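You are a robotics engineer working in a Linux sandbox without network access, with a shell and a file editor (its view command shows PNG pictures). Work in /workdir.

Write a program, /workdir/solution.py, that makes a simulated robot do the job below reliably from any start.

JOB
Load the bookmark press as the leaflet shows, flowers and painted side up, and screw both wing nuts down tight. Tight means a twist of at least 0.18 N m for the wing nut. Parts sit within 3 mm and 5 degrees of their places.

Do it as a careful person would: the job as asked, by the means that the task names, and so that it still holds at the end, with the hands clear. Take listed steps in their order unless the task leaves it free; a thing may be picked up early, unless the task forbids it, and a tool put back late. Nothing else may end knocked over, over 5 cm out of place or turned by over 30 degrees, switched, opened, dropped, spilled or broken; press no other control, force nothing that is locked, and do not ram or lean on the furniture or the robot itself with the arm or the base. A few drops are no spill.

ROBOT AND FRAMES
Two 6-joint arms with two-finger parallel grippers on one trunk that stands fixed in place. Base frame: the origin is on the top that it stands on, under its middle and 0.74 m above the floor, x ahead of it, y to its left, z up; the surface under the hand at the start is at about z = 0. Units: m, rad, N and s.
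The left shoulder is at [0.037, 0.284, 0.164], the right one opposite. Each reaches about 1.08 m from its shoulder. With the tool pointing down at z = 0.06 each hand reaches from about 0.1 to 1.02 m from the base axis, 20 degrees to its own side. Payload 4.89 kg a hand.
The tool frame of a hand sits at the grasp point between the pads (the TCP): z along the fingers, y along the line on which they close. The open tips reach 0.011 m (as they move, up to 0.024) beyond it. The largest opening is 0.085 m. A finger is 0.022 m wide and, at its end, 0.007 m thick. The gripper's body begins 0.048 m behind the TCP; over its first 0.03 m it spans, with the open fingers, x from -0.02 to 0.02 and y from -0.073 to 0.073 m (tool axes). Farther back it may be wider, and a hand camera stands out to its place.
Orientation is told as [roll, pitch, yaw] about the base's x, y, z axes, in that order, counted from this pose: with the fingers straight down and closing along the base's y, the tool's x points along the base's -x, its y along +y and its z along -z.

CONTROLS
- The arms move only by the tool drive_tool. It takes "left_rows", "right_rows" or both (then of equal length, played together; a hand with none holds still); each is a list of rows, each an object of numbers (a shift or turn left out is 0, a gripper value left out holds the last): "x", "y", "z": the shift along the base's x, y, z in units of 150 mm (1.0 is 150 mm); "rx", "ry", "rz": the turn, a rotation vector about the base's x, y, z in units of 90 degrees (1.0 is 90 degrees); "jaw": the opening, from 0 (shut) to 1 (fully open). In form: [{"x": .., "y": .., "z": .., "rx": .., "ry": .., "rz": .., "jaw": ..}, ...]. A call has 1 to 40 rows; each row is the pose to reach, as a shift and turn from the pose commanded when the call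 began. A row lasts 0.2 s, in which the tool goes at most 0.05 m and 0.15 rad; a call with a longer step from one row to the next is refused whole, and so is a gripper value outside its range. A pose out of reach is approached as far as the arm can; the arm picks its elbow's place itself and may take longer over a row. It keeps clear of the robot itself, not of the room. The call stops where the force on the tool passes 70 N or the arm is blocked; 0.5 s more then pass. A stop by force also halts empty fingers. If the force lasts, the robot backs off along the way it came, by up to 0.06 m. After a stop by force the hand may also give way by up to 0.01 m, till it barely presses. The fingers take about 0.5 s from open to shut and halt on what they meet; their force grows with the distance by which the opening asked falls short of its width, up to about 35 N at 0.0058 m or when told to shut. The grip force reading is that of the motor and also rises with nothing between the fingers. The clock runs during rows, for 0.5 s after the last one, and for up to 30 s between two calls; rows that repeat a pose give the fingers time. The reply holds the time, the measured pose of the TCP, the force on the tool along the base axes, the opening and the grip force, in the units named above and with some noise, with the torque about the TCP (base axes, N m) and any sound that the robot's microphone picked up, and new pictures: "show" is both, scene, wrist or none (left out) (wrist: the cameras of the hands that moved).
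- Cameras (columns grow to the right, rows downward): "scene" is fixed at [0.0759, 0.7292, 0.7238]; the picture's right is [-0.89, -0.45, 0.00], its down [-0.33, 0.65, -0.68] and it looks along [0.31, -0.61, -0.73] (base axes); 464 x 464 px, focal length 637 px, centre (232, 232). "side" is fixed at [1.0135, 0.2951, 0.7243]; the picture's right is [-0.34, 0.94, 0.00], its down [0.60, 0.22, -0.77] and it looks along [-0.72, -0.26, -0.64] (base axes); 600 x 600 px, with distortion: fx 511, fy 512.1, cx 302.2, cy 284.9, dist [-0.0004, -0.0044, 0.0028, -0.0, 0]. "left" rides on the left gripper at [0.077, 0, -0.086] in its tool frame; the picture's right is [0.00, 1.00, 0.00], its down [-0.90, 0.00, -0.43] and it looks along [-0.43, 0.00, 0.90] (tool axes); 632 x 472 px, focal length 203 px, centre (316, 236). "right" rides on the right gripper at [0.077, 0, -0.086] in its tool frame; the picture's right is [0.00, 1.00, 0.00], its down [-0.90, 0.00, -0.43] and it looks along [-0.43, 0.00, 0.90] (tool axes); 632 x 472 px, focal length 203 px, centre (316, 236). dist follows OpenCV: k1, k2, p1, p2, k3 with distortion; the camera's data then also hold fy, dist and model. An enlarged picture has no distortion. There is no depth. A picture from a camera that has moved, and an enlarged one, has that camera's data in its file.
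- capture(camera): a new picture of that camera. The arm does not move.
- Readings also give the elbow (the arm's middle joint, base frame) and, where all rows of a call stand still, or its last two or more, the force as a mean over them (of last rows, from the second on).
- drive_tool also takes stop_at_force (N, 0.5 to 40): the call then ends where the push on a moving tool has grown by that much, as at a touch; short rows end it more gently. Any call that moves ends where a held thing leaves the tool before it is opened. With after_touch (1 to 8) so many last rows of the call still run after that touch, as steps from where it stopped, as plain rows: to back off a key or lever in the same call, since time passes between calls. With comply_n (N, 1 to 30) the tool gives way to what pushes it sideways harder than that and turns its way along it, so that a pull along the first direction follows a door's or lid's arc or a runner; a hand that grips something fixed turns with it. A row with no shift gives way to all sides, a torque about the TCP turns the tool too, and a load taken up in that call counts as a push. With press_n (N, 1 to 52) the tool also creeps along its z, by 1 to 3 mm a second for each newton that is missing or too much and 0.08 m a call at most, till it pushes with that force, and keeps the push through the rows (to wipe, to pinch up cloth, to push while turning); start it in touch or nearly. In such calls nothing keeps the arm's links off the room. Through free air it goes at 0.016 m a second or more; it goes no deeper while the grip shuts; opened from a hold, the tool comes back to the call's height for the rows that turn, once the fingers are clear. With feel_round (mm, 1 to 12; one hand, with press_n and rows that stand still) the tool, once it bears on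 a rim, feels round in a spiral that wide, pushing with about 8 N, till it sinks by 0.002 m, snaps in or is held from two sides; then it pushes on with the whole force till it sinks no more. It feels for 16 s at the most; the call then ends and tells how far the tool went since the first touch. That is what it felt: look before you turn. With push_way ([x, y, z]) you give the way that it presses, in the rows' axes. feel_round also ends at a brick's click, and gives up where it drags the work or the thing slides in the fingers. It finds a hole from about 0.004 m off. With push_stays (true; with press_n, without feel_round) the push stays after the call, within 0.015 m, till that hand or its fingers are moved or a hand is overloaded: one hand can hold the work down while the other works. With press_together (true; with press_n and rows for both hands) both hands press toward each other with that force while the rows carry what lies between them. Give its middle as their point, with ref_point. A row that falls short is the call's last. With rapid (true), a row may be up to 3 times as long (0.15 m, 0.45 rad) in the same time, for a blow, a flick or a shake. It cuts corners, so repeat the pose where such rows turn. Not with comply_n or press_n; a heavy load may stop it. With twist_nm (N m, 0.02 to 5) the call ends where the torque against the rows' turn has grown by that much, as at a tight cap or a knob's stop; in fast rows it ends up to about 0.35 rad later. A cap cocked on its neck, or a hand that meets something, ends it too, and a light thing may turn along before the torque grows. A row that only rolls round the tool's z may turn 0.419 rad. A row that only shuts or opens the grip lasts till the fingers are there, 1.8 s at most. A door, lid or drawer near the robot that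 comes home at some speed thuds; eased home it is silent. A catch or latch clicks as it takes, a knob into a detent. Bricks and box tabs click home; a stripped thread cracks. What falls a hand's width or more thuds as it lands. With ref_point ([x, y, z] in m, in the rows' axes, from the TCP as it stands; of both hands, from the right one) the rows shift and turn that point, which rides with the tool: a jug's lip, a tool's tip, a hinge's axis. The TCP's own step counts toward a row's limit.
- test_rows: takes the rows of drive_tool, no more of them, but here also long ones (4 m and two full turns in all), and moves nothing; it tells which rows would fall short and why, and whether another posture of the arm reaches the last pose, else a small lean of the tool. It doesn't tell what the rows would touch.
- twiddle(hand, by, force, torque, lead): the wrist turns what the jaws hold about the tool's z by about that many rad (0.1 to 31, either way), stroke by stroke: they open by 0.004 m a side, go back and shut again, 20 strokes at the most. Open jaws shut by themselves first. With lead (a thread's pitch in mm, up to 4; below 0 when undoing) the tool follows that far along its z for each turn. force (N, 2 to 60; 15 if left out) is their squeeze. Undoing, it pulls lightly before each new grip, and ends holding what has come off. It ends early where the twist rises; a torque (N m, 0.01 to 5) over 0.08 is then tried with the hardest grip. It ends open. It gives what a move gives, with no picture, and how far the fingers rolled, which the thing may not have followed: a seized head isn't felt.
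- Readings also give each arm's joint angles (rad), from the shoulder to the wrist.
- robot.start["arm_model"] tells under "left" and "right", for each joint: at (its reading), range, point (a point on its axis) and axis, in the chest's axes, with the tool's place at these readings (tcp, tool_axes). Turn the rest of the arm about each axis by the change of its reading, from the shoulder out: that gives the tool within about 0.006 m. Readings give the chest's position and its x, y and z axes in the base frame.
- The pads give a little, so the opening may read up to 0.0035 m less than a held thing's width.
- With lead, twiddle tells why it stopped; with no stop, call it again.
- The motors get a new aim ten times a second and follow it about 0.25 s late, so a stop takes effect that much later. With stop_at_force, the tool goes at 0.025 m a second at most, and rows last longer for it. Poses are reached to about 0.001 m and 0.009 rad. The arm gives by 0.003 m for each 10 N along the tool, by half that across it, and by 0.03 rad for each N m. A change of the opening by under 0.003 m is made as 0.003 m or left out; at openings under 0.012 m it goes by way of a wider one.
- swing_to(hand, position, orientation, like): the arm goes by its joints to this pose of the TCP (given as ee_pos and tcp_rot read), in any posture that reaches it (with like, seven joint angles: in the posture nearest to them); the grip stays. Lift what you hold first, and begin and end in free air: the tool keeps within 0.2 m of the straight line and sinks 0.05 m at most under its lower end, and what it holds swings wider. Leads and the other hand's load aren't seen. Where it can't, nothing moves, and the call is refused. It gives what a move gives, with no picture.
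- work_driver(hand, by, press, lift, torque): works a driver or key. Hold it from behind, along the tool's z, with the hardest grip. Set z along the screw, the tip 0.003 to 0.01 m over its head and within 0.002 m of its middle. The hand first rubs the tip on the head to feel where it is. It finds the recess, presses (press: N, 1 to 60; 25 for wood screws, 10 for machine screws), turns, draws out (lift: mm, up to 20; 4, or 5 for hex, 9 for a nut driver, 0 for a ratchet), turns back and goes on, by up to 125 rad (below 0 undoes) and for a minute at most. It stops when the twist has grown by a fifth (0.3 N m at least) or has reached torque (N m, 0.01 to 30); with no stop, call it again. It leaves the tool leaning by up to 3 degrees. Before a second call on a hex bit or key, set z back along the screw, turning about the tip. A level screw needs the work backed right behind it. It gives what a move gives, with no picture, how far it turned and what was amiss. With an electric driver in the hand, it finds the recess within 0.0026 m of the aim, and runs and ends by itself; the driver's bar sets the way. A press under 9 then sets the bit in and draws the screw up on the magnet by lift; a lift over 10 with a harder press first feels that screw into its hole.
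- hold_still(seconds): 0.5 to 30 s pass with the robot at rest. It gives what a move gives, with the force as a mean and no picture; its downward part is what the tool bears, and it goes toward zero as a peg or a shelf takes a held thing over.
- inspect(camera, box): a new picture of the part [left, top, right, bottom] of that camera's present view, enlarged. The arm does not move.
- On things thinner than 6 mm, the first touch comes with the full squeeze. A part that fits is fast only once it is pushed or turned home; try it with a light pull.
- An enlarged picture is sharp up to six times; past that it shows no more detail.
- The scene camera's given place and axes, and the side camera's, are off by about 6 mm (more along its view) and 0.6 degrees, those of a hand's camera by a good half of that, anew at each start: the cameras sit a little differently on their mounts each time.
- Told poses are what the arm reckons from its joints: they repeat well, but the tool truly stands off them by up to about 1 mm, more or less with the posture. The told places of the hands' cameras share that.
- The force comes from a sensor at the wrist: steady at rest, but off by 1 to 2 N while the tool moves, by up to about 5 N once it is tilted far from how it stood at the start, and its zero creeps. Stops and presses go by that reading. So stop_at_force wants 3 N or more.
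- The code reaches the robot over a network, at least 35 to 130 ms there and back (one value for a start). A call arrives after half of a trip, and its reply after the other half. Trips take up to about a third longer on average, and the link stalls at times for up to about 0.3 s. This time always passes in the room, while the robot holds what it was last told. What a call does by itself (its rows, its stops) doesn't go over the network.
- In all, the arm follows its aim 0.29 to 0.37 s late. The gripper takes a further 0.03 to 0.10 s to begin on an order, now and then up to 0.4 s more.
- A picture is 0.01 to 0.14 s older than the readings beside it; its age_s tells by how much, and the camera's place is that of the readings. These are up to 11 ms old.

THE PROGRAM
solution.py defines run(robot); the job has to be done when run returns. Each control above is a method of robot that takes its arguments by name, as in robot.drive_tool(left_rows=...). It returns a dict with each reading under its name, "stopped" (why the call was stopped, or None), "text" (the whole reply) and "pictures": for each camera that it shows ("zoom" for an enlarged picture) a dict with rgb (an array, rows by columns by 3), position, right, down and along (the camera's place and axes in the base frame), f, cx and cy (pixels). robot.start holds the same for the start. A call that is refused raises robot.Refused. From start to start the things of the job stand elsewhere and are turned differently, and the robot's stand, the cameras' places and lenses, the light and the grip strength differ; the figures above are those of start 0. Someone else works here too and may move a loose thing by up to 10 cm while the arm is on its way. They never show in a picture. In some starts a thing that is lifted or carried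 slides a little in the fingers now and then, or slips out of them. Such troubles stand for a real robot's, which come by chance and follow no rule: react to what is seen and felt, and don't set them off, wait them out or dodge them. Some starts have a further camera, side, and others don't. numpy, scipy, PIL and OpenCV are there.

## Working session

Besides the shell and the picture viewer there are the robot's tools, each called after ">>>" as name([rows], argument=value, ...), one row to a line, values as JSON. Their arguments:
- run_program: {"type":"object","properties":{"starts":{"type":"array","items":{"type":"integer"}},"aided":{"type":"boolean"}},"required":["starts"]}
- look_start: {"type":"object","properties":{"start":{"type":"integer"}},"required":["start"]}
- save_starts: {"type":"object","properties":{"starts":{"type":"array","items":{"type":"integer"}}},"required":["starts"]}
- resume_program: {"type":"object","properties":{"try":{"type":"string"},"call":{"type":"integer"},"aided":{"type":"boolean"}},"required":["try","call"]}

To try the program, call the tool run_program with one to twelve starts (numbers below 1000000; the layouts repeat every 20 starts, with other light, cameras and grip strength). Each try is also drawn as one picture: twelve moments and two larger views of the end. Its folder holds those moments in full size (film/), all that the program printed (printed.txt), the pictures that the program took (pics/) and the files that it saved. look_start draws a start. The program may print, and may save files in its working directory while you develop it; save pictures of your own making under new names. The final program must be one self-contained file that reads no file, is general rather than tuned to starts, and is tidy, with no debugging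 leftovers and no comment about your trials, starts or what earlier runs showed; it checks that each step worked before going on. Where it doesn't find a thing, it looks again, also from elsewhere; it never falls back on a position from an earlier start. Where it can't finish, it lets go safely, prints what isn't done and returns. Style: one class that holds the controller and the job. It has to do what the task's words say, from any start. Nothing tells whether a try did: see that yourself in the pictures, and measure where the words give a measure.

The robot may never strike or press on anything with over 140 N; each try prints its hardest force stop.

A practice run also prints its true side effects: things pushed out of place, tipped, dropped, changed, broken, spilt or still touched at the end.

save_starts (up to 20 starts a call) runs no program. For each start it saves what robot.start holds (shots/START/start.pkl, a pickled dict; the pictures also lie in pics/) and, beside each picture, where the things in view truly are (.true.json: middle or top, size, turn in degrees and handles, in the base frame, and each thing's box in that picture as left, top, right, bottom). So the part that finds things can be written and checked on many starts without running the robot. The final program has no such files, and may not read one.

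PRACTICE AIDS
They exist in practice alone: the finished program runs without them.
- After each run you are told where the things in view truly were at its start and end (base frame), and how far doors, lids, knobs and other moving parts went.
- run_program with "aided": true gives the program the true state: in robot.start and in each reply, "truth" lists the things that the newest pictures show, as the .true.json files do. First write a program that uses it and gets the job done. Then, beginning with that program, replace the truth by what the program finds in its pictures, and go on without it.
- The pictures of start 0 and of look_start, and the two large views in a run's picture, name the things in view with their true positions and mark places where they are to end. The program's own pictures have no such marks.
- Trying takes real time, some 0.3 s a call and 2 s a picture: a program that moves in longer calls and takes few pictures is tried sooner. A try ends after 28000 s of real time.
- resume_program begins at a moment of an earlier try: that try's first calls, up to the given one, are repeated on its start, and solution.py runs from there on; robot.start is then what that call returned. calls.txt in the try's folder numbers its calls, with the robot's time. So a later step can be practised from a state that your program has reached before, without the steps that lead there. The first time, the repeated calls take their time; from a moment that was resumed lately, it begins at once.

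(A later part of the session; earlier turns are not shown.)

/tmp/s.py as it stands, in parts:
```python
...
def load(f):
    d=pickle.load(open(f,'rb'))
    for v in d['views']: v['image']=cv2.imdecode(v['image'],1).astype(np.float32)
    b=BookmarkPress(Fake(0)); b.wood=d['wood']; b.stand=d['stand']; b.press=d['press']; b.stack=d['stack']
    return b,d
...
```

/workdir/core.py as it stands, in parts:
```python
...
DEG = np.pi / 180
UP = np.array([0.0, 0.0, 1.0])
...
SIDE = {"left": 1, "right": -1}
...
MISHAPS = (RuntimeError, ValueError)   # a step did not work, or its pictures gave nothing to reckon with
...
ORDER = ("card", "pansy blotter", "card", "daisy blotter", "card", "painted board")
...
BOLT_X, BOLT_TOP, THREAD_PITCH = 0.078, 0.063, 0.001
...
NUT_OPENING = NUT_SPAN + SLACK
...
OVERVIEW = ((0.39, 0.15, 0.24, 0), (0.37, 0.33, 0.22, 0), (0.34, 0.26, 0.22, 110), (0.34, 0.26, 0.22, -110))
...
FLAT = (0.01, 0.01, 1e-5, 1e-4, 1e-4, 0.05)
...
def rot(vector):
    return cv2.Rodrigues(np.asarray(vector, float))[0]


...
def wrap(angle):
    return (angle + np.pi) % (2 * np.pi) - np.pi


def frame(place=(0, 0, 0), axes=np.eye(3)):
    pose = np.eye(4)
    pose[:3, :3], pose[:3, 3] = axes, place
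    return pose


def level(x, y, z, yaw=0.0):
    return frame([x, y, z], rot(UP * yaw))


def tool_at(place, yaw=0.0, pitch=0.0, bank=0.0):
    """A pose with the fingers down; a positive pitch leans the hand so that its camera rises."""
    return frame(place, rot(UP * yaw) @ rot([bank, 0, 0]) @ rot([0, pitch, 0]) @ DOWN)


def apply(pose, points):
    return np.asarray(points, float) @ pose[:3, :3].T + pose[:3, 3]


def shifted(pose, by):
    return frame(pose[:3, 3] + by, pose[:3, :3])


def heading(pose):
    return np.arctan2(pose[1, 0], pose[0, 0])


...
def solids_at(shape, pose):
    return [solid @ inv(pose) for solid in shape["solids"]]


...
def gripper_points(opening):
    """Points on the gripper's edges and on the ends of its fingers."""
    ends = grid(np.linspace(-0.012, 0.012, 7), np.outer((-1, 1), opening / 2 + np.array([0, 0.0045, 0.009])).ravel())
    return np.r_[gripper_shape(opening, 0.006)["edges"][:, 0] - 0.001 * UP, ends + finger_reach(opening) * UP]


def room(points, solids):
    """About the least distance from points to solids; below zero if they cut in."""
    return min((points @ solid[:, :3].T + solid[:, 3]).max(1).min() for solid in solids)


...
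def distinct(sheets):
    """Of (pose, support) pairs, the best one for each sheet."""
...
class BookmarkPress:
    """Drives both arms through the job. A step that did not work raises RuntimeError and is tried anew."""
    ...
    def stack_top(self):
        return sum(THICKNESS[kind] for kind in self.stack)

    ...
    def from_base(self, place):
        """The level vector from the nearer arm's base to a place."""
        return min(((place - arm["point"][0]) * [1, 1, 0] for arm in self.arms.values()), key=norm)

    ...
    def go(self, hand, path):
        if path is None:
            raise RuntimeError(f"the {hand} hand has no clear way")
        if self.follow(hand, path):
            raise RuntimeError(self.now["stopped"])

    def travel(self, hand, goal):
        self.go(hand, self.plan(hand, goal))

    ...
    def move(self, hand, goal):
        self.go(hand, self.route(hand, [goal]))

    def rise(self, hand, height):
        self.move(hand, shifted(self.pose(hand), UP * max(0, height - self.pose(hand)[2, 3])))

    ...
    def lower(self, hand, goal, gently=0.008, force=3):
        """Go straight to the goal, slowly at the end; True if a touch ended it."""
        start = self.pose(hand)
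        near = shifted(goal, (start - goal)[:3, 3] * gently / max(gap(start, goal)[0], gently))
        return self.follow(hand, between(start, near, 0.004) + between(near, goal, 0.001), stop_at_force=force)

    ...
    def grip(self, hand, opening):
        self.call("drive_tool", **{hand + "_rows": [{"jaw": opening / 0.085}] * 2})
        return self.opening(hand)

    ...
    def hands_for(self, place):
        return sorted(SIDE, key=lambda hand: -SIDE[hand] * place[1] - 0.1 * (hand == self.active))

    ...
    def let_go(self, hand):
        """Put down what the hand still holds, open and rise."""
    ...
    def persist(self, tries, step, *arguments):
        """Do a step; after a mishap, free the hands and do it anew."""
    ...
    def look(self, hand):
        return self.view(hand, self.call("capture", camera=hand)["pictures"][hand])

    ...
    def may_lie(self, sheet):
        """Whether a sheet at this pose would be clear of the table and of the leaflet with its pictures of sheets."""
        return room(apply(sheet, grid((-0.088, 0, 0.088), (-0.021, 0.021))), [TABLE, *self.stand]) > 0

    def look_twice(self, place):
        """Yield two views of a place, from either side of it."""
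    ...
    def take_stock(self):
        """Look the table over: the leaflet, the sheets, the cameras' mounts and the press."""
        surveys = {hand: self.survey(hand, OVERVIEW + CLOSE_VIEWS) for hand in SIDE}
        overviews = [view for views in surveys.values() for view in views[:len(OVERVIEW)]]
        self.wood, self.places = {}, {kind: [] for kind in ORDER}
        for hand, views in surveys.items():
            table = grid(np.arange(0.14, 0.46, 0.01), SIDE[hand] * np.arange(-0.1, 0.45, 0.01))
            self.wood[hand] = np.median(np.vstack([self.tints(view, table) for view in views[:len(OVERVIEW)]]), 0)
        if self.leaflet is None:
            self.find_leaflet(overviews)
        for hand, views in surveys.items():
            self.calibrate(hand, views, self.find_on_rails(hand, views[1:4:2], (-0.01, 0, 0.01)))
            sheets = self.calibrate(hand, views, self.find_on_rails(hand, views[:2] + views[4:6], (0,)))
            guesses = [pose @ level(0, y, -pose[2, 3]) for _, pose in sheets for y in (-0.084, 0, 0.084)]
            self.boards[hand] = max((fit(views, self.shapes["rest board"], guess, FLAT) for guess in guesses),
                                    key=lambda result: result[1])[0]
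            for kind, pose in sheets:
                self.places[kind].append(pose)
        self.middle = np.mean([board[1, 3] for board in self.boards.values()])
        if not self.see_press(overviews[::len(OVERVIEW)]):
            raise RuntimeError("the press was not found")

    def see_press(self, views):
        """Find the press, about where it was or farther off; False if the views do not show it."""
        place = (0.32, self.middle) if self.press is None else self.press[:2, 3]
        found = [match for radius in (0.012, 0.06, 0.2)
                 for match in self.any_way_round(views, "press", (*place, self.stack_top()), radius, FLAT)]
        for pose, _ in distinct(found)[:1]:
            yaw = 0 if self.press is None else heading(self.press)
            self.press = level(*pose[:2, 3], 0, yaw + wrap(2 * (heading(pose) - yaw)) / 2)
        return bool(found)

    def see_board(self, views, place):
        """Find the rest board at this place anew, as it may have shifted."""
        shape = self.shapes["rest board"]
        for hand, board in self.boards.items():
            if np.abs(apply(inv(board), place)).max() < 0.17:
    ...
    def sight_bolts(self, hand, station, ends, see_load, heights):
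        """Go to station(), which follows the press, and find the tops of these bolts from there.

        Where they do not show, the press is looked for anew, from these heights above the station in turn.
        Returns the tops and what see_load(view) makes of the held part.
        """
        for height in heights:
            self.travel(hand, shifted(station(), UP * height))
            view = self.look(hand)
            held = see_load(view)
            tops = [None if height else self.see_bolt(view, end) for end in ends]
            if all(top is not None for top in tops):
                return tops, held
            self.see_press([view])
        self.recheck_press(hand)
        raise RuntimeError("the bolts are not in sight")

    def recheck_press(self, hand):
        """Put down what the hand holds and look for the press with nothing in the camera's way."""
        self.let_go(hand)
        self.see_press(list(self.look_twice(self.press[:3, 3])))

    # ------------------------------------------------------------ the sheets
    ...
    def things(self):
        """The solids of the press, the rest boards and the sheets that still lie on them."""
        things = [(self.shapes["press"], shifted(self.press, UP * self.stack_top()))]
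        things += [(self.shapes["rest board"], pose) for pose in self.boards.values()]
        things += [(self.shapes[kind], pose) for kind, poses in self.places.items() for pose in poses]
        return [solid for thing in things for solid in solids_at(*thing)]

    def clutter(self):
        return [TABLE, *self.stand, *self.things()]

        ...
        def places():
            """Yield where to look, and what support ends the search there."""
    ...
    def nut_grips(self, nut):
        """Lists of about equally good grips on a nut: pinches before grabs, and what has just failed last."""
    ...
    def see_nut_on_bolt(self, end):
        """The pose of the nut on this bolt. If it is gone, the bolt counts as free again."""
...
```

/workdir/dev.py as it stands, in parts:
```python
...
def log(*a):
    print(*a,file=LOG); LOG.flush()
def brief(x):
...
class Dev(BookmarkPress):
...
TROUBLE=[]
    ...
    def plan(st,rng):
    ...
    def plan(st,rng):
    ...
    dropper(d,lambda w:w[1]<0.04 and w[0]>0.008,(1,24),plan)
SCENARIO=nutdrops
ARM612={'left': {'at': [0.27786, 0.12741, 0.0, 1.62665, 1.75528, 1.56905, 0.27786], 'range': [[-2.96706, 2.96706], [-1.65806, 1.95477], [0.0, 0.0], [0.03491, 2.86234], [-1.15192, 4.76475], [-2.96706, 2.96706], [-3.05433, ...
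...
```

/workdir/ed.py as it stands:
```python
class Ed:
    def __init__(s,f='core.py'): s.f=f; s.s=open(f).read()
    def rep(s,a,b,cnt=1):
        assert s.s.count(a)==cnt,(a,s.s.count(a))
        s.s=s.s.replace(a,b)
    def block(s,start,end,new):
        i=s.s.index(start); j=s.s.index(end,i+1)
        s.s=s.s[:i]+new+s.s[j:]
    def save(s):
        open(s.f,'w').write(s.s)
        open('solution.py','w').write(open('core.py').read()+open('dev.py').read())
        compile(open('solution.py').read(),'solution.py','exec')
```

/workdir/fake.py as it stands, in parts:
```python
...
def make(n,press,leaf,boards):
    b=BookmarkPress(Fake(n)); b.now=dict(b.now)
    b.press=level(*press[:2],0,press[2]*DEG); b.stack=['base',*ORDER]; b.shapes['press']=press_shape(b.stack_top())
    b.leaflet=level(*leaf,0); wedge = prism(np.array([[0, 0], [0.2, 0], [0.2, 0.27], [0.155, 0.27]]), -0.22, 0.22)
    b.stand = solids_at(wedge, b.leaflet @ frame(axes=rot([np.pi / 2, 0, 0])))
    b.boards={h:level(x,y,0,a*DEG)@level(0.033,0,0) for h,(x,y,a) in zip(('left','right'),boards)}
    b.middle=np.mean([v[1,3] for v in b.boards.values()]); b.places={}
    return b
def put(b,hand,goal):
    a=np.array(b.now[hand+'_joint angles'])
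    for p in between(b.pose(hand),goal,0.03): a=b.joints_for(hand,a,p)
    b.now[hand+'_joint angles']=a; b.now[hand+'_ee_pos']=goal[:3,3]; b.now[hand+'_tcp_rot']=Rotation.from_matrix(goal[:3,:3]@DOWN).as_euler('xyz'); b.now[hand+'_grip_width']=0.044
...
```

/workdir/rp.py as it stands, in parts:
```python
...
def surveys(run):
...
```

```bash
cd /workdir && cat > e1.py <<'E'
from ed import Ed
e=Ed()
e.rep('''                 for match in self.any_way_round(views, "press", (*place, self.stack_top()), radius, FLAT)]
''','''                 for match in self.any_way_round(views, "press", (*place, self.stack_top()), radius, FLAT)
                 if self.may_lie(match[0])]
''')
e.rep('''        """Whether a sheet at this pose would be clear of the table and of the leaflet with its pictures of sheets."""''',
'''        """Whether a sheet or the press would be clear of the table and of the leaflet, which has pictures of them."""''')
e.save()
E
python3 e1.py; cat > t27.py <<'E'
from rp import *
import core,os,time
cv2.setNumThreads(1)
os.makedirs('cand3',exist_ok=True)
runs=[r[5:] for r in sorted(glob.glob('runs/0*_start*'),reverse=True) if int(r[5:8])>=33]
seen=set(); R=[]
for r in runs:
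    s=r.split('start')[1]
    if s in seen or not os.path.exists(f'runs/{r}/calls.txt') or r[:3] in('061','057','058'): continue
    seen.add(s); R.append(r)
_ls=core.least_squares
for r in R[int(sys.argv[1])::2]:
    out='cand3/'+r+'.pkl'
    if os.path.exists(out): continue
    try:
        b,S=surveys(r); info=dict(res=[],rails=[],cal=[],press=[],err=None)
        if any(len(v)<7 for v in S.values()): continue
        b.survey=lambda hand,st: S[hand]
        def ls(*a,**k):
            x=_ls(*a,**k); info['res'].append(float(np.median(np.abs(x.fun)))); return x
        core.least_squares=ls
        awr=b.any_way_round; acc=[]
        def any_way_round(views,kind,*a):
            x=awr(views,kind,*a); (info['press'] if kind=='press' else acc).extend((kind,p,s,b.may_lie(p)) for p,s in x); return x
        b.any_way_round=any_way_round
        fr=b.find_on_rails
        def find_on_rails(*a):
            del acc[:]; x=fr(*a); info['rails'].append(list(acc)); return x
        b.find_on_rails=find_on_rails
        try: b.take_stock()
        except MISHAPS as e: info['err']=str(e)
        info.update({k:getattr(b,k) for k in 'mount wood leaflet middle press places boards'.split() if k!='press'},found=b.press)
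        pickle.dump(info,open(out,'wb'))
    except Exception as e: print(r,repr(e),flush=True)
print('end',len(R))
E
(OMP_NUM_THREADS=1 python3 t27.py 0 > t27a.log 2>&1 &) ; (OMP_NUM_THREADS=1 python3 t27.py 1 > t27b.log 2>&1 &) ; grep -v "TRUTH" runs/062_start736/log.txt | awk '/fasten/{f=1} f' | grep "DROP\|!!!\|find_nut  \|set_down\|start_thread" | cut -c1-150 | tail -50
```

```text
   -> find_nut  [108.9 -109.8 15.9 h-52.3 t89.1]  
     !!! 565.8 see_held_nut the wing nut is not seen in the hand
   565.8 set_down right [-6.2 0.0 14.9 h-90.8 t91.0]
DROP 571.0 [232.0 -200.6 120.0 h-159.7 t140.5]
   !!! 571.0 set_down DROP
   -> find_nut  [169.0 339.6 15.9 h-74.2 t89.4]  
   674.5 set_down right [-9.5 0.8 15.7 h-106.4 t70.5]
DROP 680.4 [307.7 -224.5 120.0 h96.0 t165.1]
   !!! 680.4 set_down DROP
   -> find_nut  [321.9 -228.9 14.5 h-135.8 t117.7]  
   774.5 set_down right [0.8 -0.3 21.2 h-90.4 t81.1]
   -> find_nut  [322.1 -266.7 18.0 h90.7 t1.0]  
   816.7 start_thread right [-0.3 -0.4 22.6 h90.3 t178.8]
   -> find_nut  [208.0 -243.9 14.5 h-8.6 t117.7]  
   942.6 set_down left [1.7 0.0 21.0 h-90.6 t81.4]
DROP 947.2 [263.0 74.1 120.0 h-132.0 t148.3]
   !!! 947.2 set_down DROP
   -> find_nut  [264.5 68.6 5.6 h127.6 t117.1]  
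   !!! 1055.7 take_nut the wing nut is out of reach
   -> find_nut  [264.2 68.6 5.6 h127.8 t117.0]  
   !!! 1074.9 take_nut the wing nut is out of reach
   -> find_nut  [263.9 68.2 5.5 h126.7 t117.5]  
   !!! 1241.0 take_nut the wing nut is out of reach
   -> find_nut  [264.2 68.6 5.5 h126.8 t117.5]  
   !!! 1416.7 take_nut the wing nut is out of reach
   -> find_nut  [264.2 68.7 5.5 h126.8 t117.5]  
   !!! 1605.0 take_nut the wing nut is out of reach
   -> find_nut  [263.9 68.7 5.6 h127.9 t117.0]  
   !!! 1794.7 take_nut the wing nut is out of reach
   -> find_nut  [264.3 68.6 5.5 h126.9 t117.5]  
   !!! 1971.4 take_nut the wing nut is out of reach
   -> find_nut  [149.1 394.2 19.8 h110.9 t50.4]  
   !!! 2111.2 take_nut the wing nut is out of reach
   -> find_nut  [264.0 68.2 5.6 h126.9 t117.8]  
   2323.7 set_down left [1.5 1.1 18.6 h100.6 t53.2]
DROP 2327.0 [267.5 105.2 120.0 h-146.2 t172.2]
   !!! 2327.0 set_down DROP
   -> find_nut  [276.8 62.2 6.8 h-45.1 t90.0]  
   2503.9 set_down left [-12.0 -0.0 19.8 h-99.4 t121.2]
   -> find_nut  [313.7 467.6 17.9 h161.5 t0.3]  
   2548.7 start_thread left [-0.5 -0.1 21.8 h90.4 t178.9]
```

```bash
cd /workdir && grep -v "TRUTH corr" runs/062_start736/log.txt | awk '/DROP 947/{f=1} f' | head -24 | cut -c1-200; wc -l runs/062_start736/tests.txt; head -5 runs/062_start736/tests.txt | cut -c1-300; tail -1 runs/062_start736/log.txt; grep -n "2323.7" -B8 runs/062_start736/log.txt | cut -c1-200
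```

```text
DROP 947.2 [263.0 74.1 120.0 h-132.0 t148.3]
   !!! 947.2 set_down DROP
 951.0 fasten
   951.0 find_nut
     951.0 examine [0.2566 0.1117 0.062 ] ((0 0) (180 0) (30 0) (30 -19) (30 19) (30 -40))
         TRUTH wing nut (0.264, 0.069, 0.006) 127.0 118
       -> best_nut  ([259.2 93.6 59.1 h134.8 t161.2] 0.3747) [0.37, 0.37, 0.37, 0.36] 
     -> examine  ([259.2 93.6 59.1 h134.8 t161.2] 0.3747)  
     -> see_press  True [0.57, 0.57, 0.57, 0.5] [294.8 111.4 0.0 h-36.9 t0.0]
     -> steel_spots  ([ 0.086  -0.3702  0.01  ] [0.086  0.4818 0.01  ] [0.122  0.3828 0.01  ] [0.266  0.0648 0.01  ] [0.296  0.1128 0.064 ] [0.359  0.0618 0.064 ])  
     1002.8 examine [ 0.086  -0.3702  0.01  ] ((0 0) (180 0) (30 0) (30 -19) (30 19) (30 -40))
       -> best_nut  ([104.4 -378.6 29.9 h166.2 t3.5] 0.3091) [0.31, 0.31, 0.3, 0.29] 
     -> examine  ([104.4 -378.6 29.9 h166.2 t3.5] 0.3091)  
     1014.6 examine [0.086  0.4818 0.01  ] ((0 0) (180 0) (30 0) (30 -19) (30 19) (30 -40))
       -> best_nut  (None 0) [] 
     -> examine  (None 0)  
     1029.0 examine [0.122  0.3828 0.01  ] ((0 0) (180 0) (30 0) (30 -19) (30 19) (30 -40))
       -> best_nut  ([90.5 389.1 -66.8 h113.4 t52.8] 0.3166) [0.32, 0.31, 0.31, 0.3] 
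     -> examine  ([90.5 389.1 -66.8 h113.4 t52.8] 0.3166)  
     1038.2 examine [0.266  0.0648 0.01  ] ((0 0) (180 0) (30 0) (30 -19) (30 19) (30 -40))
       -> best_nut  ([264.5 68.6 6.2 h127.6 t117.1] 0.6069) [0.61, 0.61, 0.61, 0.61] 
     -> examine  ([264.5 68.6 6.2 h127.6 t117.1] 0.6069)  
   -> find_nut  [264.5 68.6 5.6 h127.6 t117.1]  
   1049.8 take_nut [264.5 68.6 5.6 h127.6 t117.1]
242 runs/062_start736/tests.txt
TEST 646.6 right hand would fall short: row 21, 22, 23, 24, 25, 26 (row 21: the arm would meet the other arm; short by 0.013 m and 0.0 rad; no clear posture reaches the last pose from here)
TEST 646.6 right hand would fall short: row 23, 24, 25, 26, 27, 28 (row 23: the arm would meet the other arm; short by 0.013 m and 0.0 rad; no clear posture reaches the last pose from here)
TEST 646.6 right hand would fall short: row 21, 22, 23, 24, 25, 26, 27 (row 21: the arm would meet the other arm; short by 0.019 m and 0.0 rad; no clear posture reaches the last pose from here)
TEST 646.6 right hand would fall short: row 23, 24, 25, 26, 27, 28, 29 (row 23: the arm would meet the other arm; short by 0.018 m and 0.017 rad; no clear posture reaches the last pose from here)
TEST 646.6 right hand would fall short: row 21, 22, 23, 24, 25, 26 (row 21: the arm would meet the other arm; short by 0.025 m and 0.017 rad; no clear posture reaches the last pose from here)
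mount {'left': [75.8, 1.7, -85.2], 'right': [75.4, 0.2, -83.8]} boards ['[278.4 385.5 -0.0 h-4.4 t0.0]', '[274.2 -190.7 -0.0 h14.2 t0.0]'] leaflet [470.0 102.0 0.0 h0.0 t0.0] cpu 378.96016104499995
791-   2304.1 take_nut [264.0 68.2 5.6 h126.9 t117.8]
792-     pinches 1 [(239, 52)] roll 2
793-     -> best_nut  ([264.2 68.6 6.1 h127.3 t117.7] 0.5707) [0.57, 0.56] 
794-     . 2318.9 {'stop_at_force': 3} row 13 (left hand): F by as muc [0.2633, 0.0669, 0.0246] 0.818 F [-0.7, -0.4, 0.9] Mz -0.03 w 0.0403 []
795-     HOLD 0.0314 36.5 4.8
796-       -> best_nut  ([263.6 68.6 100.7 h126.2 t117.0] 0.6376) [0.64, 0.64, 0.57, 0.49] 
797-     -> see_held_nut  [1.5 1.1 18.6 h100.6 t53.2] [0.64, 0.64, 0.57, 0.49] 
798-   -> take_nut  (left [1.5 1.1 18.6 h100.6 t53.2])  
799:   2323.7 set_down left [1.5 1.1 18.6 h100.6 t53.2]
```

```bash
cd /workdir && cat > t28.py <<'E'
import glob,pickle,numpy as np
from core import *
rows=[]
for f in sorted(glob.glob('cand3/*')):
    d=pickle.load(open(f,'rb')); P=d['found']
    if d['err']: print(f,'ERR',d['err']); continue
    ok=[s for k,p,s,m in d['press'] if norm(p[:2,3]-P[:2,3])<0.004]; bad=[s for k,p,s,m in d['press'] if norm(p[:2,3]-P[:2,3])>0.03 and m]; leaf=[s for k,p,s,m in d['press'] if not m]
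    allp=[(k,p) for k,v in d['places'].items() for p in v]
    mins=[];fals=[]
    for j,acc in enumerate(d['rails']):
        side=1 if j<2 else -1
        T=[(k,p) for k,p in allp if (p[1,3]-d['middle'])*side>0]
        mins.append(min([max([s for k2,p2,s,m in acc if k2==k and norm(p2[:2,3]-p[:2,3])<0.02],default=0) for k,p in T],default=0))
        fals.append(max([s for k2,p2,s,m in acc if m and not any(k2==k and norm(p2[:2,3]-p[:2,3])<0.05 for k,p in allp)],default=0))
    rows.append((f[6:-4],len(allp),max(ok),max(bad,default=0),max(leaf,default=0),*mins,max(fals),max(d['res'])))
A=np.array([r[1:] for r in rows]); print(len(rows))
print('n press bad leaf L1 L2 R1 R2 false res'); print(np.percentile(A,[0,3,10,50,90,97,100],axis=0).round(2))
for r in rows:
    if r[1]!=6 or r[2]<0.5 or r[3]>0.4 or min(r[6],r[8])<0.59 or r[9]>0.55 or r[10]>0.25: print(r[0],np.round(r[1:],2))
E
sleep 540; cat t27a.log t27b.log; python3 t28.py
```

```text
44
n press bad leaf L1 L2 R1 R2 false res
[[6.   0.41 0.   0.   0.6  0.56 0.   0.65 0.   0.16]
 [6.   0.44 0.   0.   0.6  0.63 0.6  0.68 0.   0.17]
 [6.   0.48 0.   0.   0.62 0.67 0.64 0.71 0.   0.18]
 [6.   0.56 0.   0.   0.72 0.73 0.74 0.78 0.   0.21]
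 [6.   0.63 0.   0.   0.76 0.78 0.79 0.81 0.47 0.25]
 [6.   0.67 0.   0.   0.77 0.79 0.8  0.83 0.5  0.28]
 [6.   0.7  0.42 0.46 0.78 0.8  0.83 0.84 0.55 0.3 ]]
051_start405 [6.   0.43 0.   0.   0.62 0.64 0.66 0.68 0.   0.25]
051_start409 [6.   0.41 0.   0.   0.62 0.7  0.   0.75 0.51 0.21]
053_start512 [6.   0.56 0.   0.   0.72 0.77 0.65 0.7  0.   0.25]
053_start516 [6.   0.55 0.   0.   0.6  0.56 0.69 0.83 0.55 0.22]
053_start521 [6.   0.49 0.   0.   0.73 0.71 0.69 0.77 0.   0.21]
054_start610 [6.   0.63 0.42 0.   0.72 0.78 0.75 0.79 0.   0.19]
054_start617 [6.   0.55 0.   0.   0.75 0.71 0.62 0.69 0.   0.28]
054_start618 [6.   0.45 0.   0.   0.72 0.8  0.76 0.78 0.   0.17]
062_start722 [6.   0.5  0.   0.   0.68 0.69 0.61 0.71 0.   0.3 ]
062_start726 [6.   0.47 0.   0.   0.64 0.68 0.64 0.68 0.   0.21]
062_start729 [6.   0.46 0.   0.   0.6  0.64 0.75 0.76 0.   0.25]
062_start733 [6.   0.67 0.   0.   0.61 0.67 0.64 0.72 0.   0.26]
```

```bash
cd /workdir && sleep 570; cat t27a.log t27b.log; ls cand3 | wc -l
```

```text
82
```

```bash
cd /workdir && sleep 120; cat t27a.log t27b.log; python3 t28.py
```

```text
cand3/046_start215.pkl ERR the press was not found
87
n press bad leaf L1 L2 R1 R2 false res
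[[6.   0.41 0.   0.   0.53 0.56 0.   0.64 0.   0.15]
 [6.   0.45 0.   0.   0.59 0.62 0.61 0.67 0.   0.17]
 [6.   0.48 0.   0.   0.61 0.66 0.64 0.7  0.   0.17]
 [6.   0.56 0.   0.   0.68 0.73 0.72 0.78 0.   0.21]
 [6.   0.64 0.   0.   0.75 0.77 0.79 0.81 0.47 0.25]
 [6.   0.67 0.   0.   0.77 0.79 0.81 0.82 0.53 0.28]
 [6.   0.7  0.42 0.46 0.78 0.8  0.83 0.84 0.58 0.3 ]]
038_start6 [6.   0.48 0.   0.   0.65 0.76 0.67 0.75 0.   0.18]
039_start10 [6.   0.45 0.   0.   0.63 0.63 0.69 0.78 0.   0.25]
040_start4 [6.   0.64 0.   0.   0.68 0.77 0.64 0.64 0.   0.28]
041_start205 [6.   0.57 0.   0.   0.53 0.61 0.68 0.73 0.   0.26]
042_start104 [6.   0.67 0.   0.   0.68 0.75 0.75 0.81 0.   0.27]
044_start235 [6.   0.6  0.   0.   0.73 0.77 0.66 0.7  0.   0.25]
047_start303 [6.   0.62 0.   0.   0.62 0.73 0.65 0.71 0.   0.27]
047_start305 [6.   0.45 0.   0.   0.55 0.61 0.69 0.75 0.   0.25]
047_start306 [6.   0.49 0.   0.   0.62 0.7  0.75 0.79 0.   0.2 ]
048_start302 [6.   0.48 0.   0.   0.65 0.7  0.72 0.79 0.   0.23]
048_start310 [6.   0.46 0.   0.   0.61 0.71 0.74 0.78 0.   0.22]
048_start311 [6.   0.56 0.   0.   0.7  0.7  0.76 0.8  0.58 0.2 ]
048_start313 [6.   0.48 0.   0.   0.6  0.63 0.7  0.79 0.   0.26]
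048_start318 [6.   0.53 0.   0.   0.67 0.7  0.79 0.79 0.56 0.22]
049_start317 [6.   0.49 0.   0.   0.66 0.69 0.62 0.73 0.   0.25]
051_start405 [6.   0.43 0.   0.   0.62 0.64 0.66 0.68 0.   0.25]
051_start409 [6.   0.41 0.   0.   0.62 0.7  0.   0.75 0.51 0.21]
053_start512 [6.   0.56 0.   0.   0.72 0.77 0.65 0.7  0.   0.25]
053_start516 [6.   0.55 0.   0.   0.6  0.56 0.69 0.83 0.55 0.22]
053_start521 [6.   0.49 0.   0.   0.73 0.71 0.69 0.77 0.   0.21]
054_start610 [6.   0.63 0.42 0.   0.72 0.78 0.75 0.79 0.   0.19]
054_start617 [6.   0.55 0.   0.   0.75 0.71 0.62 0.69 0.   0.28]
054_start618 [6.   0.45 0.   0.   0.72 0.8  0.76 0.78 0.   0.17]
062_start722 [6.   0.5  0.   0.   0.68 0.69 0.61 0.71 0.   0.3 ]
062_start726 [6.   0.47 0.   0.   0.64 0.68 0.64 0.68 0.   0.21]
062_start729 [6.   0.46 0.   0.   0.6  0.64 0.75 0.76 0.   0.25]
062_start733 [6.   0.67 0.   0.   0.61 0.67 0.64 0.72 0.   0.26]
```

```bash
cd /workdir && pkill -f t27.py; cat > t29.py <<'E'
import sys
from fake import *
import time
cv2.setNumThreads(1)
rng=np.random.default_rng(int(sys.argv[1]))
L=[(16,(0.294,0.111,-37),(0.470,0.102),((0.278,0.386,-4),(0.272,-0.189,14))),
   (9,(0.27,-0.071,-2),(0.458,-0.046),((0.294,0.237,2),(0.305,-0.335,0))),
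   (2,(0.371,0.034,-76),(0.51,0.044),((0.318,0.35,-1),(0.355,-0.235,0))),
   (11,(0.329,-0.005,38),(0.51,0.0),((0.299,0.278,-2),(0.328,-0.276,11)))]
for k in range(int(sys.argv[2])):
    n,press,leaf,boards=L[k%4]; b=make(n,press,leaf,boards)
    for h in SIDE: put(b,h,tool_at([0.38,0.3*SIDE[h],0.3]))
    slope=rng.choice([117.5,117.5,90,0]); d=rng.uniform(0.0005,0.022)
    nut=frame([0,0,0],rot(UP*rng.uniform(0,6.28))@rot([slope*DEG,0,0]))
    P=apply(nut,b.nut['edges'][:,0]); nut[2,3]=-P[:,2].min()
    if rng.random()<0.75:
        s=rng.choice([-1,1]); nut[0,3]=rng.uniform(-0.1,0.1); nut[1,3]=s*(0.035+d-(s*P[:,1]).min())
    else:
        s=rng.choice([-1,1]); nut[1,3]=rng.uniform(-0.035,0.035); nut[0,3]=s*(0.1+d-(s*P[:,0]).min())
    nut=b.press@nut
    if room(apply(nut,b.nut['edges'][:,0]),b.stand+b.things())<0: continue
    t=time.time(); G=b.nut_grips(nut); ok=None; cnt=0
    for g in G:
        for hand in b.hands_for(nut[:3,3]):
            for tool in g:
                cnt+=1
                if b.plan(hand,shifted(tool,0.04*UP),tool,opening=NUT_OPENING): ok=tool; break
            if ok is not None: break
        if ok is not None: break
    extra=''
    if ok is None and hasattr(b,'nut_drags'):
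        extra='NO DRAG'
        for hand,(tool,shift) in itertools.product(SIDE,b.nut_drags(nut)):
            if b.plan(hand,shifted(tool,0.03*UP),tool,shifted(tool,shift),opening=0.012): extra='drag'; break
    print(n,(nut[:2,3]*1000).round(),slope,'gap',round(d*1000),'grips',sum(map(len,G)),'OK' if ok is not None else 'FAIL',cnt,round(time.time()-t),extra,flush=True)
E
(OMP_NUM_THREADS=1 timeout 500 python3 t29.py 1 40 > t29a.log 2>&1 &); OMP_NUM_THREADS=1 timeout 500 python3 t29.py 2 40 > t29b.log 2>&1; sleep 20; cat t29a.log t29b.log | grep -c OK; cat t29a.log t29b.log | grep -v OK
```

```text
70
11 [324. -76.] 117.5 gap 3 grips 4 FAIL 8 3 
2 [408.  92.] 117.5 gap 4 grips 2 FAIL 4 1 
11 [398. -20.] 90.0 gap 3 grips 8 FAIL 16 2 
2 [358. 145.] 117.5 gap 2 grips 4 FAIL 8 2 
9 [ 231. -121.] 90.0 gap 3 grips 4 FAIL 8 2 
11 [352.  77.] 0.0 gap 5 grips 4 FAIL 8 1 
11 [234. -85.] 117.5 gap 12 grips 16 FAIL 32 4 
9 [ 180. -117.] 117.5 gap 1 grips 10 FAIL 20 4 
2 [340. -57.] 90.0 gap 4 grips 12 FAIL 24 3 
11 [296.  33.] 117.5 gap 1 grips 4 FAIL 8 2 
```

```bash
cd /workdir && cat > e1.py <<'E'
from ed import Ed
e=Ed()
e.rep('''        """(cost, tool's pose) of grips on any part of a nut, also leaning away from the arm's base, the best first."""
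        solids, body, outward = self.clutter(), apply(nut, self.nut["edges"][:, 0]), self.from_base(nut[:3, 3])
        grabs = []
        for yaw, lean in itertools.product(range(0, 360, 15), (0, 16, 32)):
''','''        """(cost, tool's pose) of grips on any part of a nut, the best first.

        The hand may lean away from the press or from the arm's base, whichever is nearer.
        """
        solids, body, grabs = self.clutter(), apply(nut, self.nut["edges"][:, 0]), []
        spine = apply(self.press, np.clip(apply(inv(self.press), nut[:3, 3]), [-BOLT_X, 0, 0], [BOLT_X, 0, 1]))
        outward = min(self.from_base(nut[:3, 3]), nut[:3, 3] - spine, key=norm)
        for yaw, lean in itertools.product(range(0, 360, 15), (0, 16, 32)):
''')
e.save()
E
python3 e1.py; (OMP_NUM_THREADS=1 timeout 500 python3 t29.py 1 60 > t29a.log 2>&1 &); OMP_NUM_THREADS=1 timeout 500 python3 t29.py 2 60 > t29b.log 2>&1; sleep 15; cat t29a.log t29b.log | grep -c OK; cat t29a.log t29b.log | grep -v OK
```

```text
120
```

```bash
cd /workdir && cat > e1.py <<'E'
from ed import Ed
e=Ed()
e.rep('''        The hand may lean away from the press or from the arm's base, whichever is nearer.
''','''        The hand may lean away from the press, if the nut lies beside it, or else from the arm's base.
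''')
e.rep('''        outward = min(self.from_base(nut[:3, 3]), nut[:3, 3] - spine, key=norm)
''','''        outward = nut[:3, 3] - spine if 0.03 < norm(nut[:3, 3] - spine) < 0.075 else self.from_base(nut[:3, 3])
''')
e.rep('''        if not self.see_press(overviews[::len(OVERVIEW)]):
            raise RuntimeError("the press was not found")

    def see_press(self, views):
        """Find the press, about where it was or farther off; False if the views do not show it."""
        place = (0.32, self.middle) if self.press is None else self.press[:2, 3]
        found = [match for radius in (0.012, 0.06, 0.2)
                 for match in self.any_way_round(views, "press", (*place, self.stack_top()), radius, FLAT)
                 if self.may_lie(match[0])]
        for pose, _ in distinct(found)[:1]:
            yaw = 0 if self.press is None else heading(self.press)
            self.press = level(*pose[:2, 3], 0, yaw + wrap(2 * (heading(pose) - yaw)) / 2)
        return bool(found)
''','''        self.see_press(overviews[::len(OVERVIEW)])
        self.recheck_press(self.active)
        if self.press is None:
            raise RuntimeError("the press was not found")

    def press_or_middle(self):
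        return level(0.32, self.middle, 0) if self.press is None else self.press

    def see_press(self, views):
        """Find the press, about where it was or farther off, if the views show it."""
        place, yaw = self.press_or_middle()[:2, 3], heading(self.press_or_middle())
        found = [match for radius in (0.012, 0.06, 0.2)
                 for match in self.any_way_round(views, "press", (*place, self.stack_top()), radius, FLAT)
                 if self.may_lie(match[0])]
        for pose, _ in distinct(found)[:1]:
            self.press = level(*pose[:2, 3], 0, yaw + wrap(2 * (heading(pose) - yaw)) / 2)
''')
e.rep('''        self.see_press(list(self.look_twice(self.press[:3, 3])))
''','''        self.see_press(list(self.look_twice(self.press_or_middle()[:3, 3])))
''')
e.rep('''            self.travel(hand, shifted(station(), UP * height))
            view = self.look(hand)
''','''            path = self.plan(hand, shifted(station(), UP * height))
            if path is None:
                continue
            self.go(hand, path)
            view = self.look(hand)
''')
e.save()
e=Ed('dev.py')
e.rep('SCENARIO=nutdrops','''def _sp(self,views):
    n=len(Dev.fits); BookmarkPress.see_press(self,views); F=Dev.fits[n:]
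    if self.press is not None:
        near=[x[3] for x in F if len(x[0])==len(views) and norm(x[2][:2,3]-self.press[:2,3])<0.004]; far=[x[3] for x in F if len(x[0])==len(views) and norm(x[2][:2,3]-self.press[:2,3])>0.03]
        log('  '*self.depth,'PRESS',self.now['clock'],brief(self.press),round(float(max(near,default=0)),2),round(float(max(far,default=0)),2))
    del Dev.fits[n:]
Dev.see_press=_sp
def beside(d):
    rng=np.random.default_rng(int(abs(d.now['left_ee_pos'][0]*1e4+d.robot.start['pictures']['left']['rgb'].sum()))%100000)
    for hand in SIDE: d.rise(hand,0.34)
    d.persist(3,d.take_stock); out=[]
    def notight(end): d.see_nut_on_bolt(end); d.tight.add(end)
    d.tighten=notight; take=d.take_nut; st={'left':0}
    def tn(nut):
        hand,held=take(nut)
        for _ in range(60*(st['left']>0)):
            s=rng.choice([-1,1]); tool=d.press@tool_at([rng.uniform(-0.08,0.08),0,0],rng.choice([-1,1])*np.pi/2)
            tool=frame(tool[:3,3],rot(d.press[:3,0]*(-s)*28*DEG)@tool[:3,:3])
            P=np.r_[apply(held,d.nut['edges'][:,0]),gripper_points(0.04)]
            tool=shifted(tool,UP*(0.003-apply(tool,P)[:,2].min())); sol=solids_at(d.shapes['press'],shifted(d.press,UP*d.stack_top()))
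            while room(apply(tool,P),sol)<0.002: tool=shifted(tool,d.press[:3,1]*s*0.001)
            if room(apply(tool,P),d.stand+d.things())<0.0015: continue
            path=d.plan(hand,tool@frame(-0.04*UP),tool,opening=0.04)
            if path:
                st['left']-=1; d.go(hand,path); d.lower(hand,tool); d.last_place=apply(d.pose(hand),d.load.pop(hand)['held'][:3,3]); d.grip(hand,0.04); d.move(hand,tool@frame(-0.05*UP)); log('DROP',d.now['clock']); raise RuntimeError('DROP')
        return hand,held
    d.take_nut=tn
    try:
        for kind in ORDER:
            d.last_place=None
            if d.places[kind]:
                d.free_rails.insert(0,d.places[kind].pop()); d.last_place=d.free_rails[0][:3,3]
            d.persist(12,d.lay,kind)
        d.last_place=None
        while len(d.tight)<2:
            st['left']=2; n=len(TROUBLE)
            d.persist(12,d.fasten); out.append((len(TROUBLE)-n,2-st['left']))
    except RuntimeError as e: out.append('FAILED '+str(e))
    for hand in SIDE: d.let_go(hand)
    print(out); del TROUBLE[:]
SCENARIO=beside''')
e.save()
E
python3 e1.py; grep -n "see_press" core.py
```

```text
859:        self.see_press(overviews[::len(OVERVIEW)])
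867:    def see_press(self, views):
914:            self.see_press([view])
921:        self.see_press(list(self.look_twice(self.press_or_middle()[:3, 3])))
1299:            self.see_press(views[::len(OVERVIEW)])
```

>>> run_program(starts=[729,745,750,756], aided=true)

```text
start 729: the program ran to its end; ended at 969 s after 663 calls; force stops 0; side effects: none; picture: runs/064_start729/film.png
truly, at the start (base frame, m): bookmark press base middle [0.27, -0.071, 0.031], turned -2.0 degrees; corrugated card middle [0.33, 0.154, 0.021], turned 2.0 degrees; pansy blotter middle [0.338, -0.419, 0.022], turned 0.0 degrees; corrugated card middle [0.338, -0.335, 0.021], turned 0.0 degrees; daisy blotter middle [0.325, 0.322, 0.022], turned 2.0 degrees; corrugated card middle [0.327, 0.238, 0.021], turned 2.0 degrees; painted press board middle [0.338, -0.251, 0.025], turned 0.0 degrees; wing nut middle [0.115, 0.159, 0.007], turned 87.0 degrees; wing nut middle [0.386, -0.481, 0.007], turned -144.0 degrees; bookmark press leaflet middle [0.557, -0.05, 0.133], turned -90.0 degrees; brush washer plug middle [0.774, 0.1, 0.06], turned 90.0 degrees; bud vase middle [0.8, -0.1, 0.067], turned 0.0 degrees; card rest board middle [0.294, 0.237, 0.01], turned -88.0 degrees; blotter rest board middle [0.305, -0.335, 0.01], turned -90.0 degrees; lid rest board middle [0.505, 0.05, -0.164], turned -90.0 degrees; brush washer cord middle [0.813, 0.095, 0.009]
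truly, at the end (base frame, m): bookmark press base middle [0.271, -0.071, 0.031], turned -2.0 degrees; corrugated card middle [0.271, -0.072, 0.031], turned -2.0 degrees; pansy blotter middle [0.271, -0.071, 0.026], turned -2.0 degrees; corrugated card middle [0.271, -0.071, 0.022], turned -2.0 degrees; daisy blotter middle [0.272, -0.071, 0.035], turned -2.0 degrees; corrugated card middle [0.272, -0.071, 0.04], turned -2.0 degrees; painted press board middle [0.272, -0.071, 0.048], turned -2.0 degrees; wing nut middle [0.349, -0.074, 0.068], turned -175.0 degrees; wing nut middle [0.193, -0.068, 0.068], turned -175.0 degrees; bookmark press leaflet middle [0.557, -0.05, 0.133], turned -90.0 degrees; blotter rest board middle [0.305, -0.335, 0.01], turned -90.0 degrees; card rest board middle [0.294, 0.237, 0.01], turned -88.0 degrees; lid rest board middle [0.505, 0.05, -0.164], turned -90.0 degrees
truly, parts that move: pencil sharpener shavings tray slides from 0 (shut) to 55 (open) mm: 0 at the start, 0 to 0 on the way, 0 at the end
[(2, 2), (3, 2)]

start 745: the program ran to its end; ended at 939 s after 668 calls; force stops 1, the hardest at 70 N; side effects: none; picture: runs/064_start745/film.png
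truly, at the start (base frame, m): bookmark press base middle [0.29, 0.061, 0.031], turned 159.0 degrees; corrugated card middle [0.371, 0.235, 0.021], turned 9.0 degrees; pansy blotter middle [0.375, -0.327, 0.022], turned 4.0 degrees; corrugated card middle [0.369, -0.243, 0.021], turned 4.0 degrees; daisy blotter middle [0.344, 0.401, 0.022], turned 9.0 degrees; corrugated card middle [0.358, 0.318, 0.021], turned 9.0 degrees; painted press board middle [0.362, -0.159, 0.025], turned 4.0 degrees; wing nut middle [0.384, 0.487, 0.007], turned 83.0 degrees; wing nut middle [0.219, -0.128, 0.011], turned 8.0 degrees; bookmark press leaflet middle [0.616, 0.008, 0.133], turned -91.0 degrees; pencil sharpener crank middle [0.937, -0.21, 0.119], turned to -0.0 degrees (shut 0.0, open 360.0); brush washer plug middle [0.824, 0.2, 0.06], turned 90.0 degrees; card rest board middle [0.325, 0.313, 0.01], turned -81.0 degrees; bud vase middle [0.85, 0.0, 0.067], turned 0.0 degrees; paint tube middle [0.94, -0.07, 0.064], turned 80.0 degrees; brush washer cord middle [0.863, 0.195, 0.009]
truly, at the end (base frame, m): bookmark press base middle [0.29, 0.061, 0.031], turned 159.0 degrees; corrugated card middle [0.29, 0.06, 0.031], turned -21.0 degrees; pansy blotter middle [0.29, 0.06, 0.026], turned -21.0 degrees; corrugated card middle [0.289, 0.06, 0.022], turned -21.0 degrees; daisy blotter middle [0.289, 0.061, 0.035], turned -21.0 degrees; corrugated card middle [0.289, 0.061, 0.04], turned -21.0 degrees; painted press board middle [0.289, 0.06, 0.048], turned -21.0 degrees; wing nut middle [0.362, 0.032, 0.068], turned -176.0 degrees; wing nut middle [0.217, 0.089, 0.068], turned -175.0 degrees; bookmark press leaflet middle [0.616, 0.008, 0.133], turned -91.0 degrees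; blotter rest board middle [0.336, -0.246, 0.01], turned -86.0 degrees; card rest board middle [0.325, 0.313, 0.01], turned -81.0 degrees
truly, parts that move: pencil sharpener crank turns from 0 (shut) to 360 (open) degrees: -0 at the start, -0 to -0 on the way, -0 at the end
[(3, 2), (3, 2)]

start 750: the program ran to its end; ended at 1134 s after 845 calls; force stops 1, the hardest at 70 N; side effects: none; picture: runs/064_start750/film.png
truly, at the start (base frame, m): bookmark press base middle [0.354, 0.027, 0.031], turned -56.0 degrees; corrugated card middle [0.316, 0.258, 0.021], turned -11.0 degrees; pansy blotter middle [0.383, -0.304, 0.022], turned 3.0 degrees; corrugated card middle [0.378, -0.22, 0.021], turned 3.0 degrees; daisy blotter middle [0.349, 0.423, 0.022], turned -11.0 degrees; corrugated card middle [0.333, 0.34, 0.021], turned -11.0 degrees; painted press board middle [0.373, -0.136, 0.025], turned 3.0 degrees; wing nut middle [0.266, 0.159, 0.007], turned -109.0 degrees; wing nut middle [0.164, -0.162, 0.007], turned 48.0 degrees; bookmark press leaflet middle [0.612, 0.075, 0.133], turned -89.0 degrees; blotter rest board middle [0.345, -0.222, 0.01], turned -87.0 degrees; brush washer plug middle [0.824, 0.2, 0.06], turned 90.0 degrees; card rest board middle [0.3, 0.347, 0.01], turned -101.0 degrees; bud vase middle [0.85, 0.0, 0.067], turned 0.0 degrees
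truly, at the end (base frame, m): bookmark press base middle [0.354, 0.026, 0.031], turned -56.0 degrees; corrugated card middle [0.355, 0.026, 0.04], turned -56.0 degrees; pansy blotter middle [0.355, 0.026, 0.026], turned -56.0 degrees; corrugated card middle [0.354, 0.027, 0.022], turned -56.0 degrees; daisy blotter middle [0.355, 0.026, 0.035], turned -56.0 degrees; corrugated card middle [0.355, 0.026, 0.031], turned -56.0 degrees; painted press board middle [0.355, 0.026, 0.048], turned -56.0 degrees; wing nut middle [0.311, 0.09, 0.068], turned 5.0 degrees; wing nut middle [0.398, -0.039, 0.068], turned -175.0 degrees; card rest board middle [0.3, 0.347, 0.01], turned -101.0 degrees; bookmark press leaflet middle [0.612, 0.075, 0.133], turned -89.0 degrees; blotter rest board middle [0.345, -0.222, 0.01], turned -87.0 degrees
[(3, 2), (3, 2)]

start 756: the program ran to its end; ended at 1076 s after 814 calls; force stops 0; side effects: none; picture: runs/064_start756/film.png
truly, at the start (base frame, m): bookmark press base middle [0.294, 0.111, 0.031], turned 143.0 degrees; corrugated card middle [0.305, 0.299, 0.021], turned -4.0 degrees; pansy blotter middle [0.324, -0.263, 0.022], turned 14.0 degrees; corrugated card middle [0.305, -0.181, 0.021], turned 14.0 degrees; daisy blotter middle [0.318, 0.467, 0.022], turned -4.0 degrees; corrugated card middle [0.311, 0.383, 0.021], turned -4.0 degrees; painted press board middle [0.285, -0.1, 0.025], turned 14.0 degrees; wing nut middle [0.168, 0.342, 0.016], turned -74.0 degrees; wing nut middle [0.111, -0.112, 0.016], turned -52.0 degrees; bookmark press leaflet middle [0.567, 0.098, 0.133], turned -91.0 degrees; brush washer plug middle [0.774, 0.25, 0.06], turned 90.0 degrees; pencil sharpener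 crank middle [0.887, -0.16, 0.119], turned to -0.0 degrees (shut 0.0, open 360.0); blotter rest board middle [0.272, -0.189, 0.01], turned -76.0 degrees; paint palette middle [0.85, 0.48, 0.006], turned 12.0 degrees; bud vase middle [0.8, 0.05, 0.067], turned 0.0 degrees
truly, at the end (base frame, m): bookmark press base middle [0.292, 0.108, 0.031], turned 141.0 degrees; corrugated card middle [0.293, 0.108, 0.031], turned -39.0 degrees; pansy blotter middle [0.293, 0.107, 0.026], turned -39.0 degrees; corrugated card middle [0.292, 0.108, 0.022], turned -39.0 degrees; daisy blotter middle [0.292, 0.108, 0.035], turned -39.0 degrees; corrugated card middle [0.293, 0.108, 0.04], turned -39.0 degrees; painted press board middle [0.293, 0.108, 0.048], turned -39.0 degrees; wing nut middle [0.357, 0.122, 0.006], turned 2.0 degrees; wing nut middle [0.374, 0.098, 0.007], turned -35.0 degrees; bookmark press leaflet middle [0.567, 0.098, 0.133], turned -91.0 degrees; card rest board middle [0.278, 0.386, 0.01], turned -94.0 degrees; blotter rest board middle [0.273, -0.189, 0.01], turned -76.0 degrees; brush washer plug middle [0.774, 0.25, 0.06], turned 90.0 degrees
truly, parts that move: pencil sharpener crank turns from 0 (shut) to 360 (open) degrees: -0 at the start, -0 to -0 on the way, -0 at the end
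['FAILED the fingers met something beside the wing nut']
```

```bash
cd /workdir && grep -h "PRESS" runs/064_start*/log.txt | awk '$2<120' | cut -c1-100; for s in 745 750; do echo == $s; grep -n -B9 -A3 -m1 "70 N\|passed 70\|force on the tool pass" runs/064_start$s/log.txt | cut -c1-230; done
```

```text
   PRESS 64.8 [270.2 -71.2 0.0 h-2.0 t0.0] 0.0 0.0
   PRESS 104.1 [270.5 -70.8 0.0 h-2.0 t0.0] 0.0 0.0
   PRESS 66.6 [290.5 60.9 0.0 h-21.2 t0.0] 0.0 0.0
   PRESS 110.6 [290.1 61.2 0.0 h-21.1 t0.0] 0.0 0.0
   PRESS 64.0 [354.6 27.0 0.0 h-55.8 t0.0] 0.0 0.0
   PRESS 103.5 [353.8 26.9 0.0 h-55.9 t0.0] 0.0 0.0
   PRESS 67.4 [293.9 111.6 0.0 h-36.8 t0.0] 0.0 0.0
   PRESS 111.8 [294.2 111.5 0.0 h-36.8 t0.0] 0.0 0.0
== 745
336-         TRUTH wing nut (0.276, 0.137, 0.006) -169.0 118
337-       see_board [0.73, 0.73, 0.3, 0.56] ['[324.7 313.3 -0.0 h9.3 t0.0]', '[335.5 -246.0 -0.0 h4.4 t0.0]']
338-       -> best_nut  ([276.2 137.0 6.5 h-169.0 t117.8] 0.5568) [0.56, 0.55, 0.55, 0.55] 
339-     -> examine  ([276.2 137.0 6.5 h-169.0 t117.8] 0.5568)  
340-   -> find_nut  [276.2 137.0 5.8 h-169.0 t117.8]  
341-   538.8 take_nut [276.2 137.0 5.8 h-169.0 t117.8]
342-     pinches 12 [(82, 82), (122, 62), (126, 62), (132, 82)] roll -3
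343-     -> best_nut  ([276.3 137.0 5.8 h-168.2 t117.7] 0.649) [0.65, 0.64] 
344-     . 557.2 {'stop_at_force': 3} row 11 (left hand): F by as muc [0.2751, 0.143, 0.0251] -1.382 F [1.5, -0.6, 0.9] Mz -0.02 w 0.0401 []
345:     . 559.8 {} row 6 (left hand): the force on the tool passed its limit a [0.2752, 0.1426, 0.0263] -1.384 F [1.3, -0.3, 0.1] Mz -0.04 w 0.0325 []
346-     HOLD 0.0325 24.4 4.2
347-       -> best_nut  ([276.4 136.4 99.7 h-168.3 t117.1] 0.652) [0.65, 0.64, 0.58, 0.55] 
348-     -> see_held_nut  [0.9 0.2 20.6 h-90.4 t83.0] [0.65, 0.64, 0.58, 0.55] 
== 750
456-     -> steel_spots  ([0.269  0.1592 0.01  ] [0.086  0.4832 0.01  ] [ 0.398  -0.0388  0.064 ] [ 0.419  -0.0838  0.01  ] [0.353  0.0362 0.064 ] [ 0.083  -0.3658  0.01  ])  
457-     819.7 examine [0.269  0.1592 0.01  ] ((0 0) (180 0) (30 0) (30 -19) (30 19) (30 -40))
458-       -> best_nut  ([266.6 159.3 7.2 h-109.2 t89.9] 0.5251) [0.53, 0.52, 0.52, 0.51] 
459-     -> examine  ([266.6 159.3 7.2 h-109.2 t89.9] 0.5251)  
460-   -> find_nut  [266.6 159.3 6.8 h-109.2 t89.9]  
461-   831.8 take_nut [266.6 159.3 6.8 h-109.2 t89.9]
462-     pinches 31 [(16, 110), (22, 100), (28, 90), (47, 140)] roll 0
463-     -> best_nut  ([266.5 159.2 6.8 h-109.1 t90.3] 0.6354) [0.64, 0.64] 
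464-     . 847.9 {'stop_at_force': 3} row 12 (left hand): F by as muc [0.2582, 0.1619, 0.0243] -0.337 F [0.4, -0.3, 0.5] Mz 0.02 w 0.0405 []
465:     . 849.7 {} row 4 (left hand): the force on the tool passed its limit a [0.258, 0.1615, 0.0252] -0.337 F [-0.2, -0.8, 0.8] Mz 0.01 w 0.0325 []
466-     HOLD 0.0325 26.0 3.3
467-       -> best_nut  ([266.6 158.7 102.2 h-108.3 t89.7] 0.6192) [0.62, 0.48, 0.42, 0.4] 
468-     -> see_held_nut  [-6.1 0.0 19.0 h-92.4 t100.2] [0.62, 0.48, 0.42, 0.4] 
```

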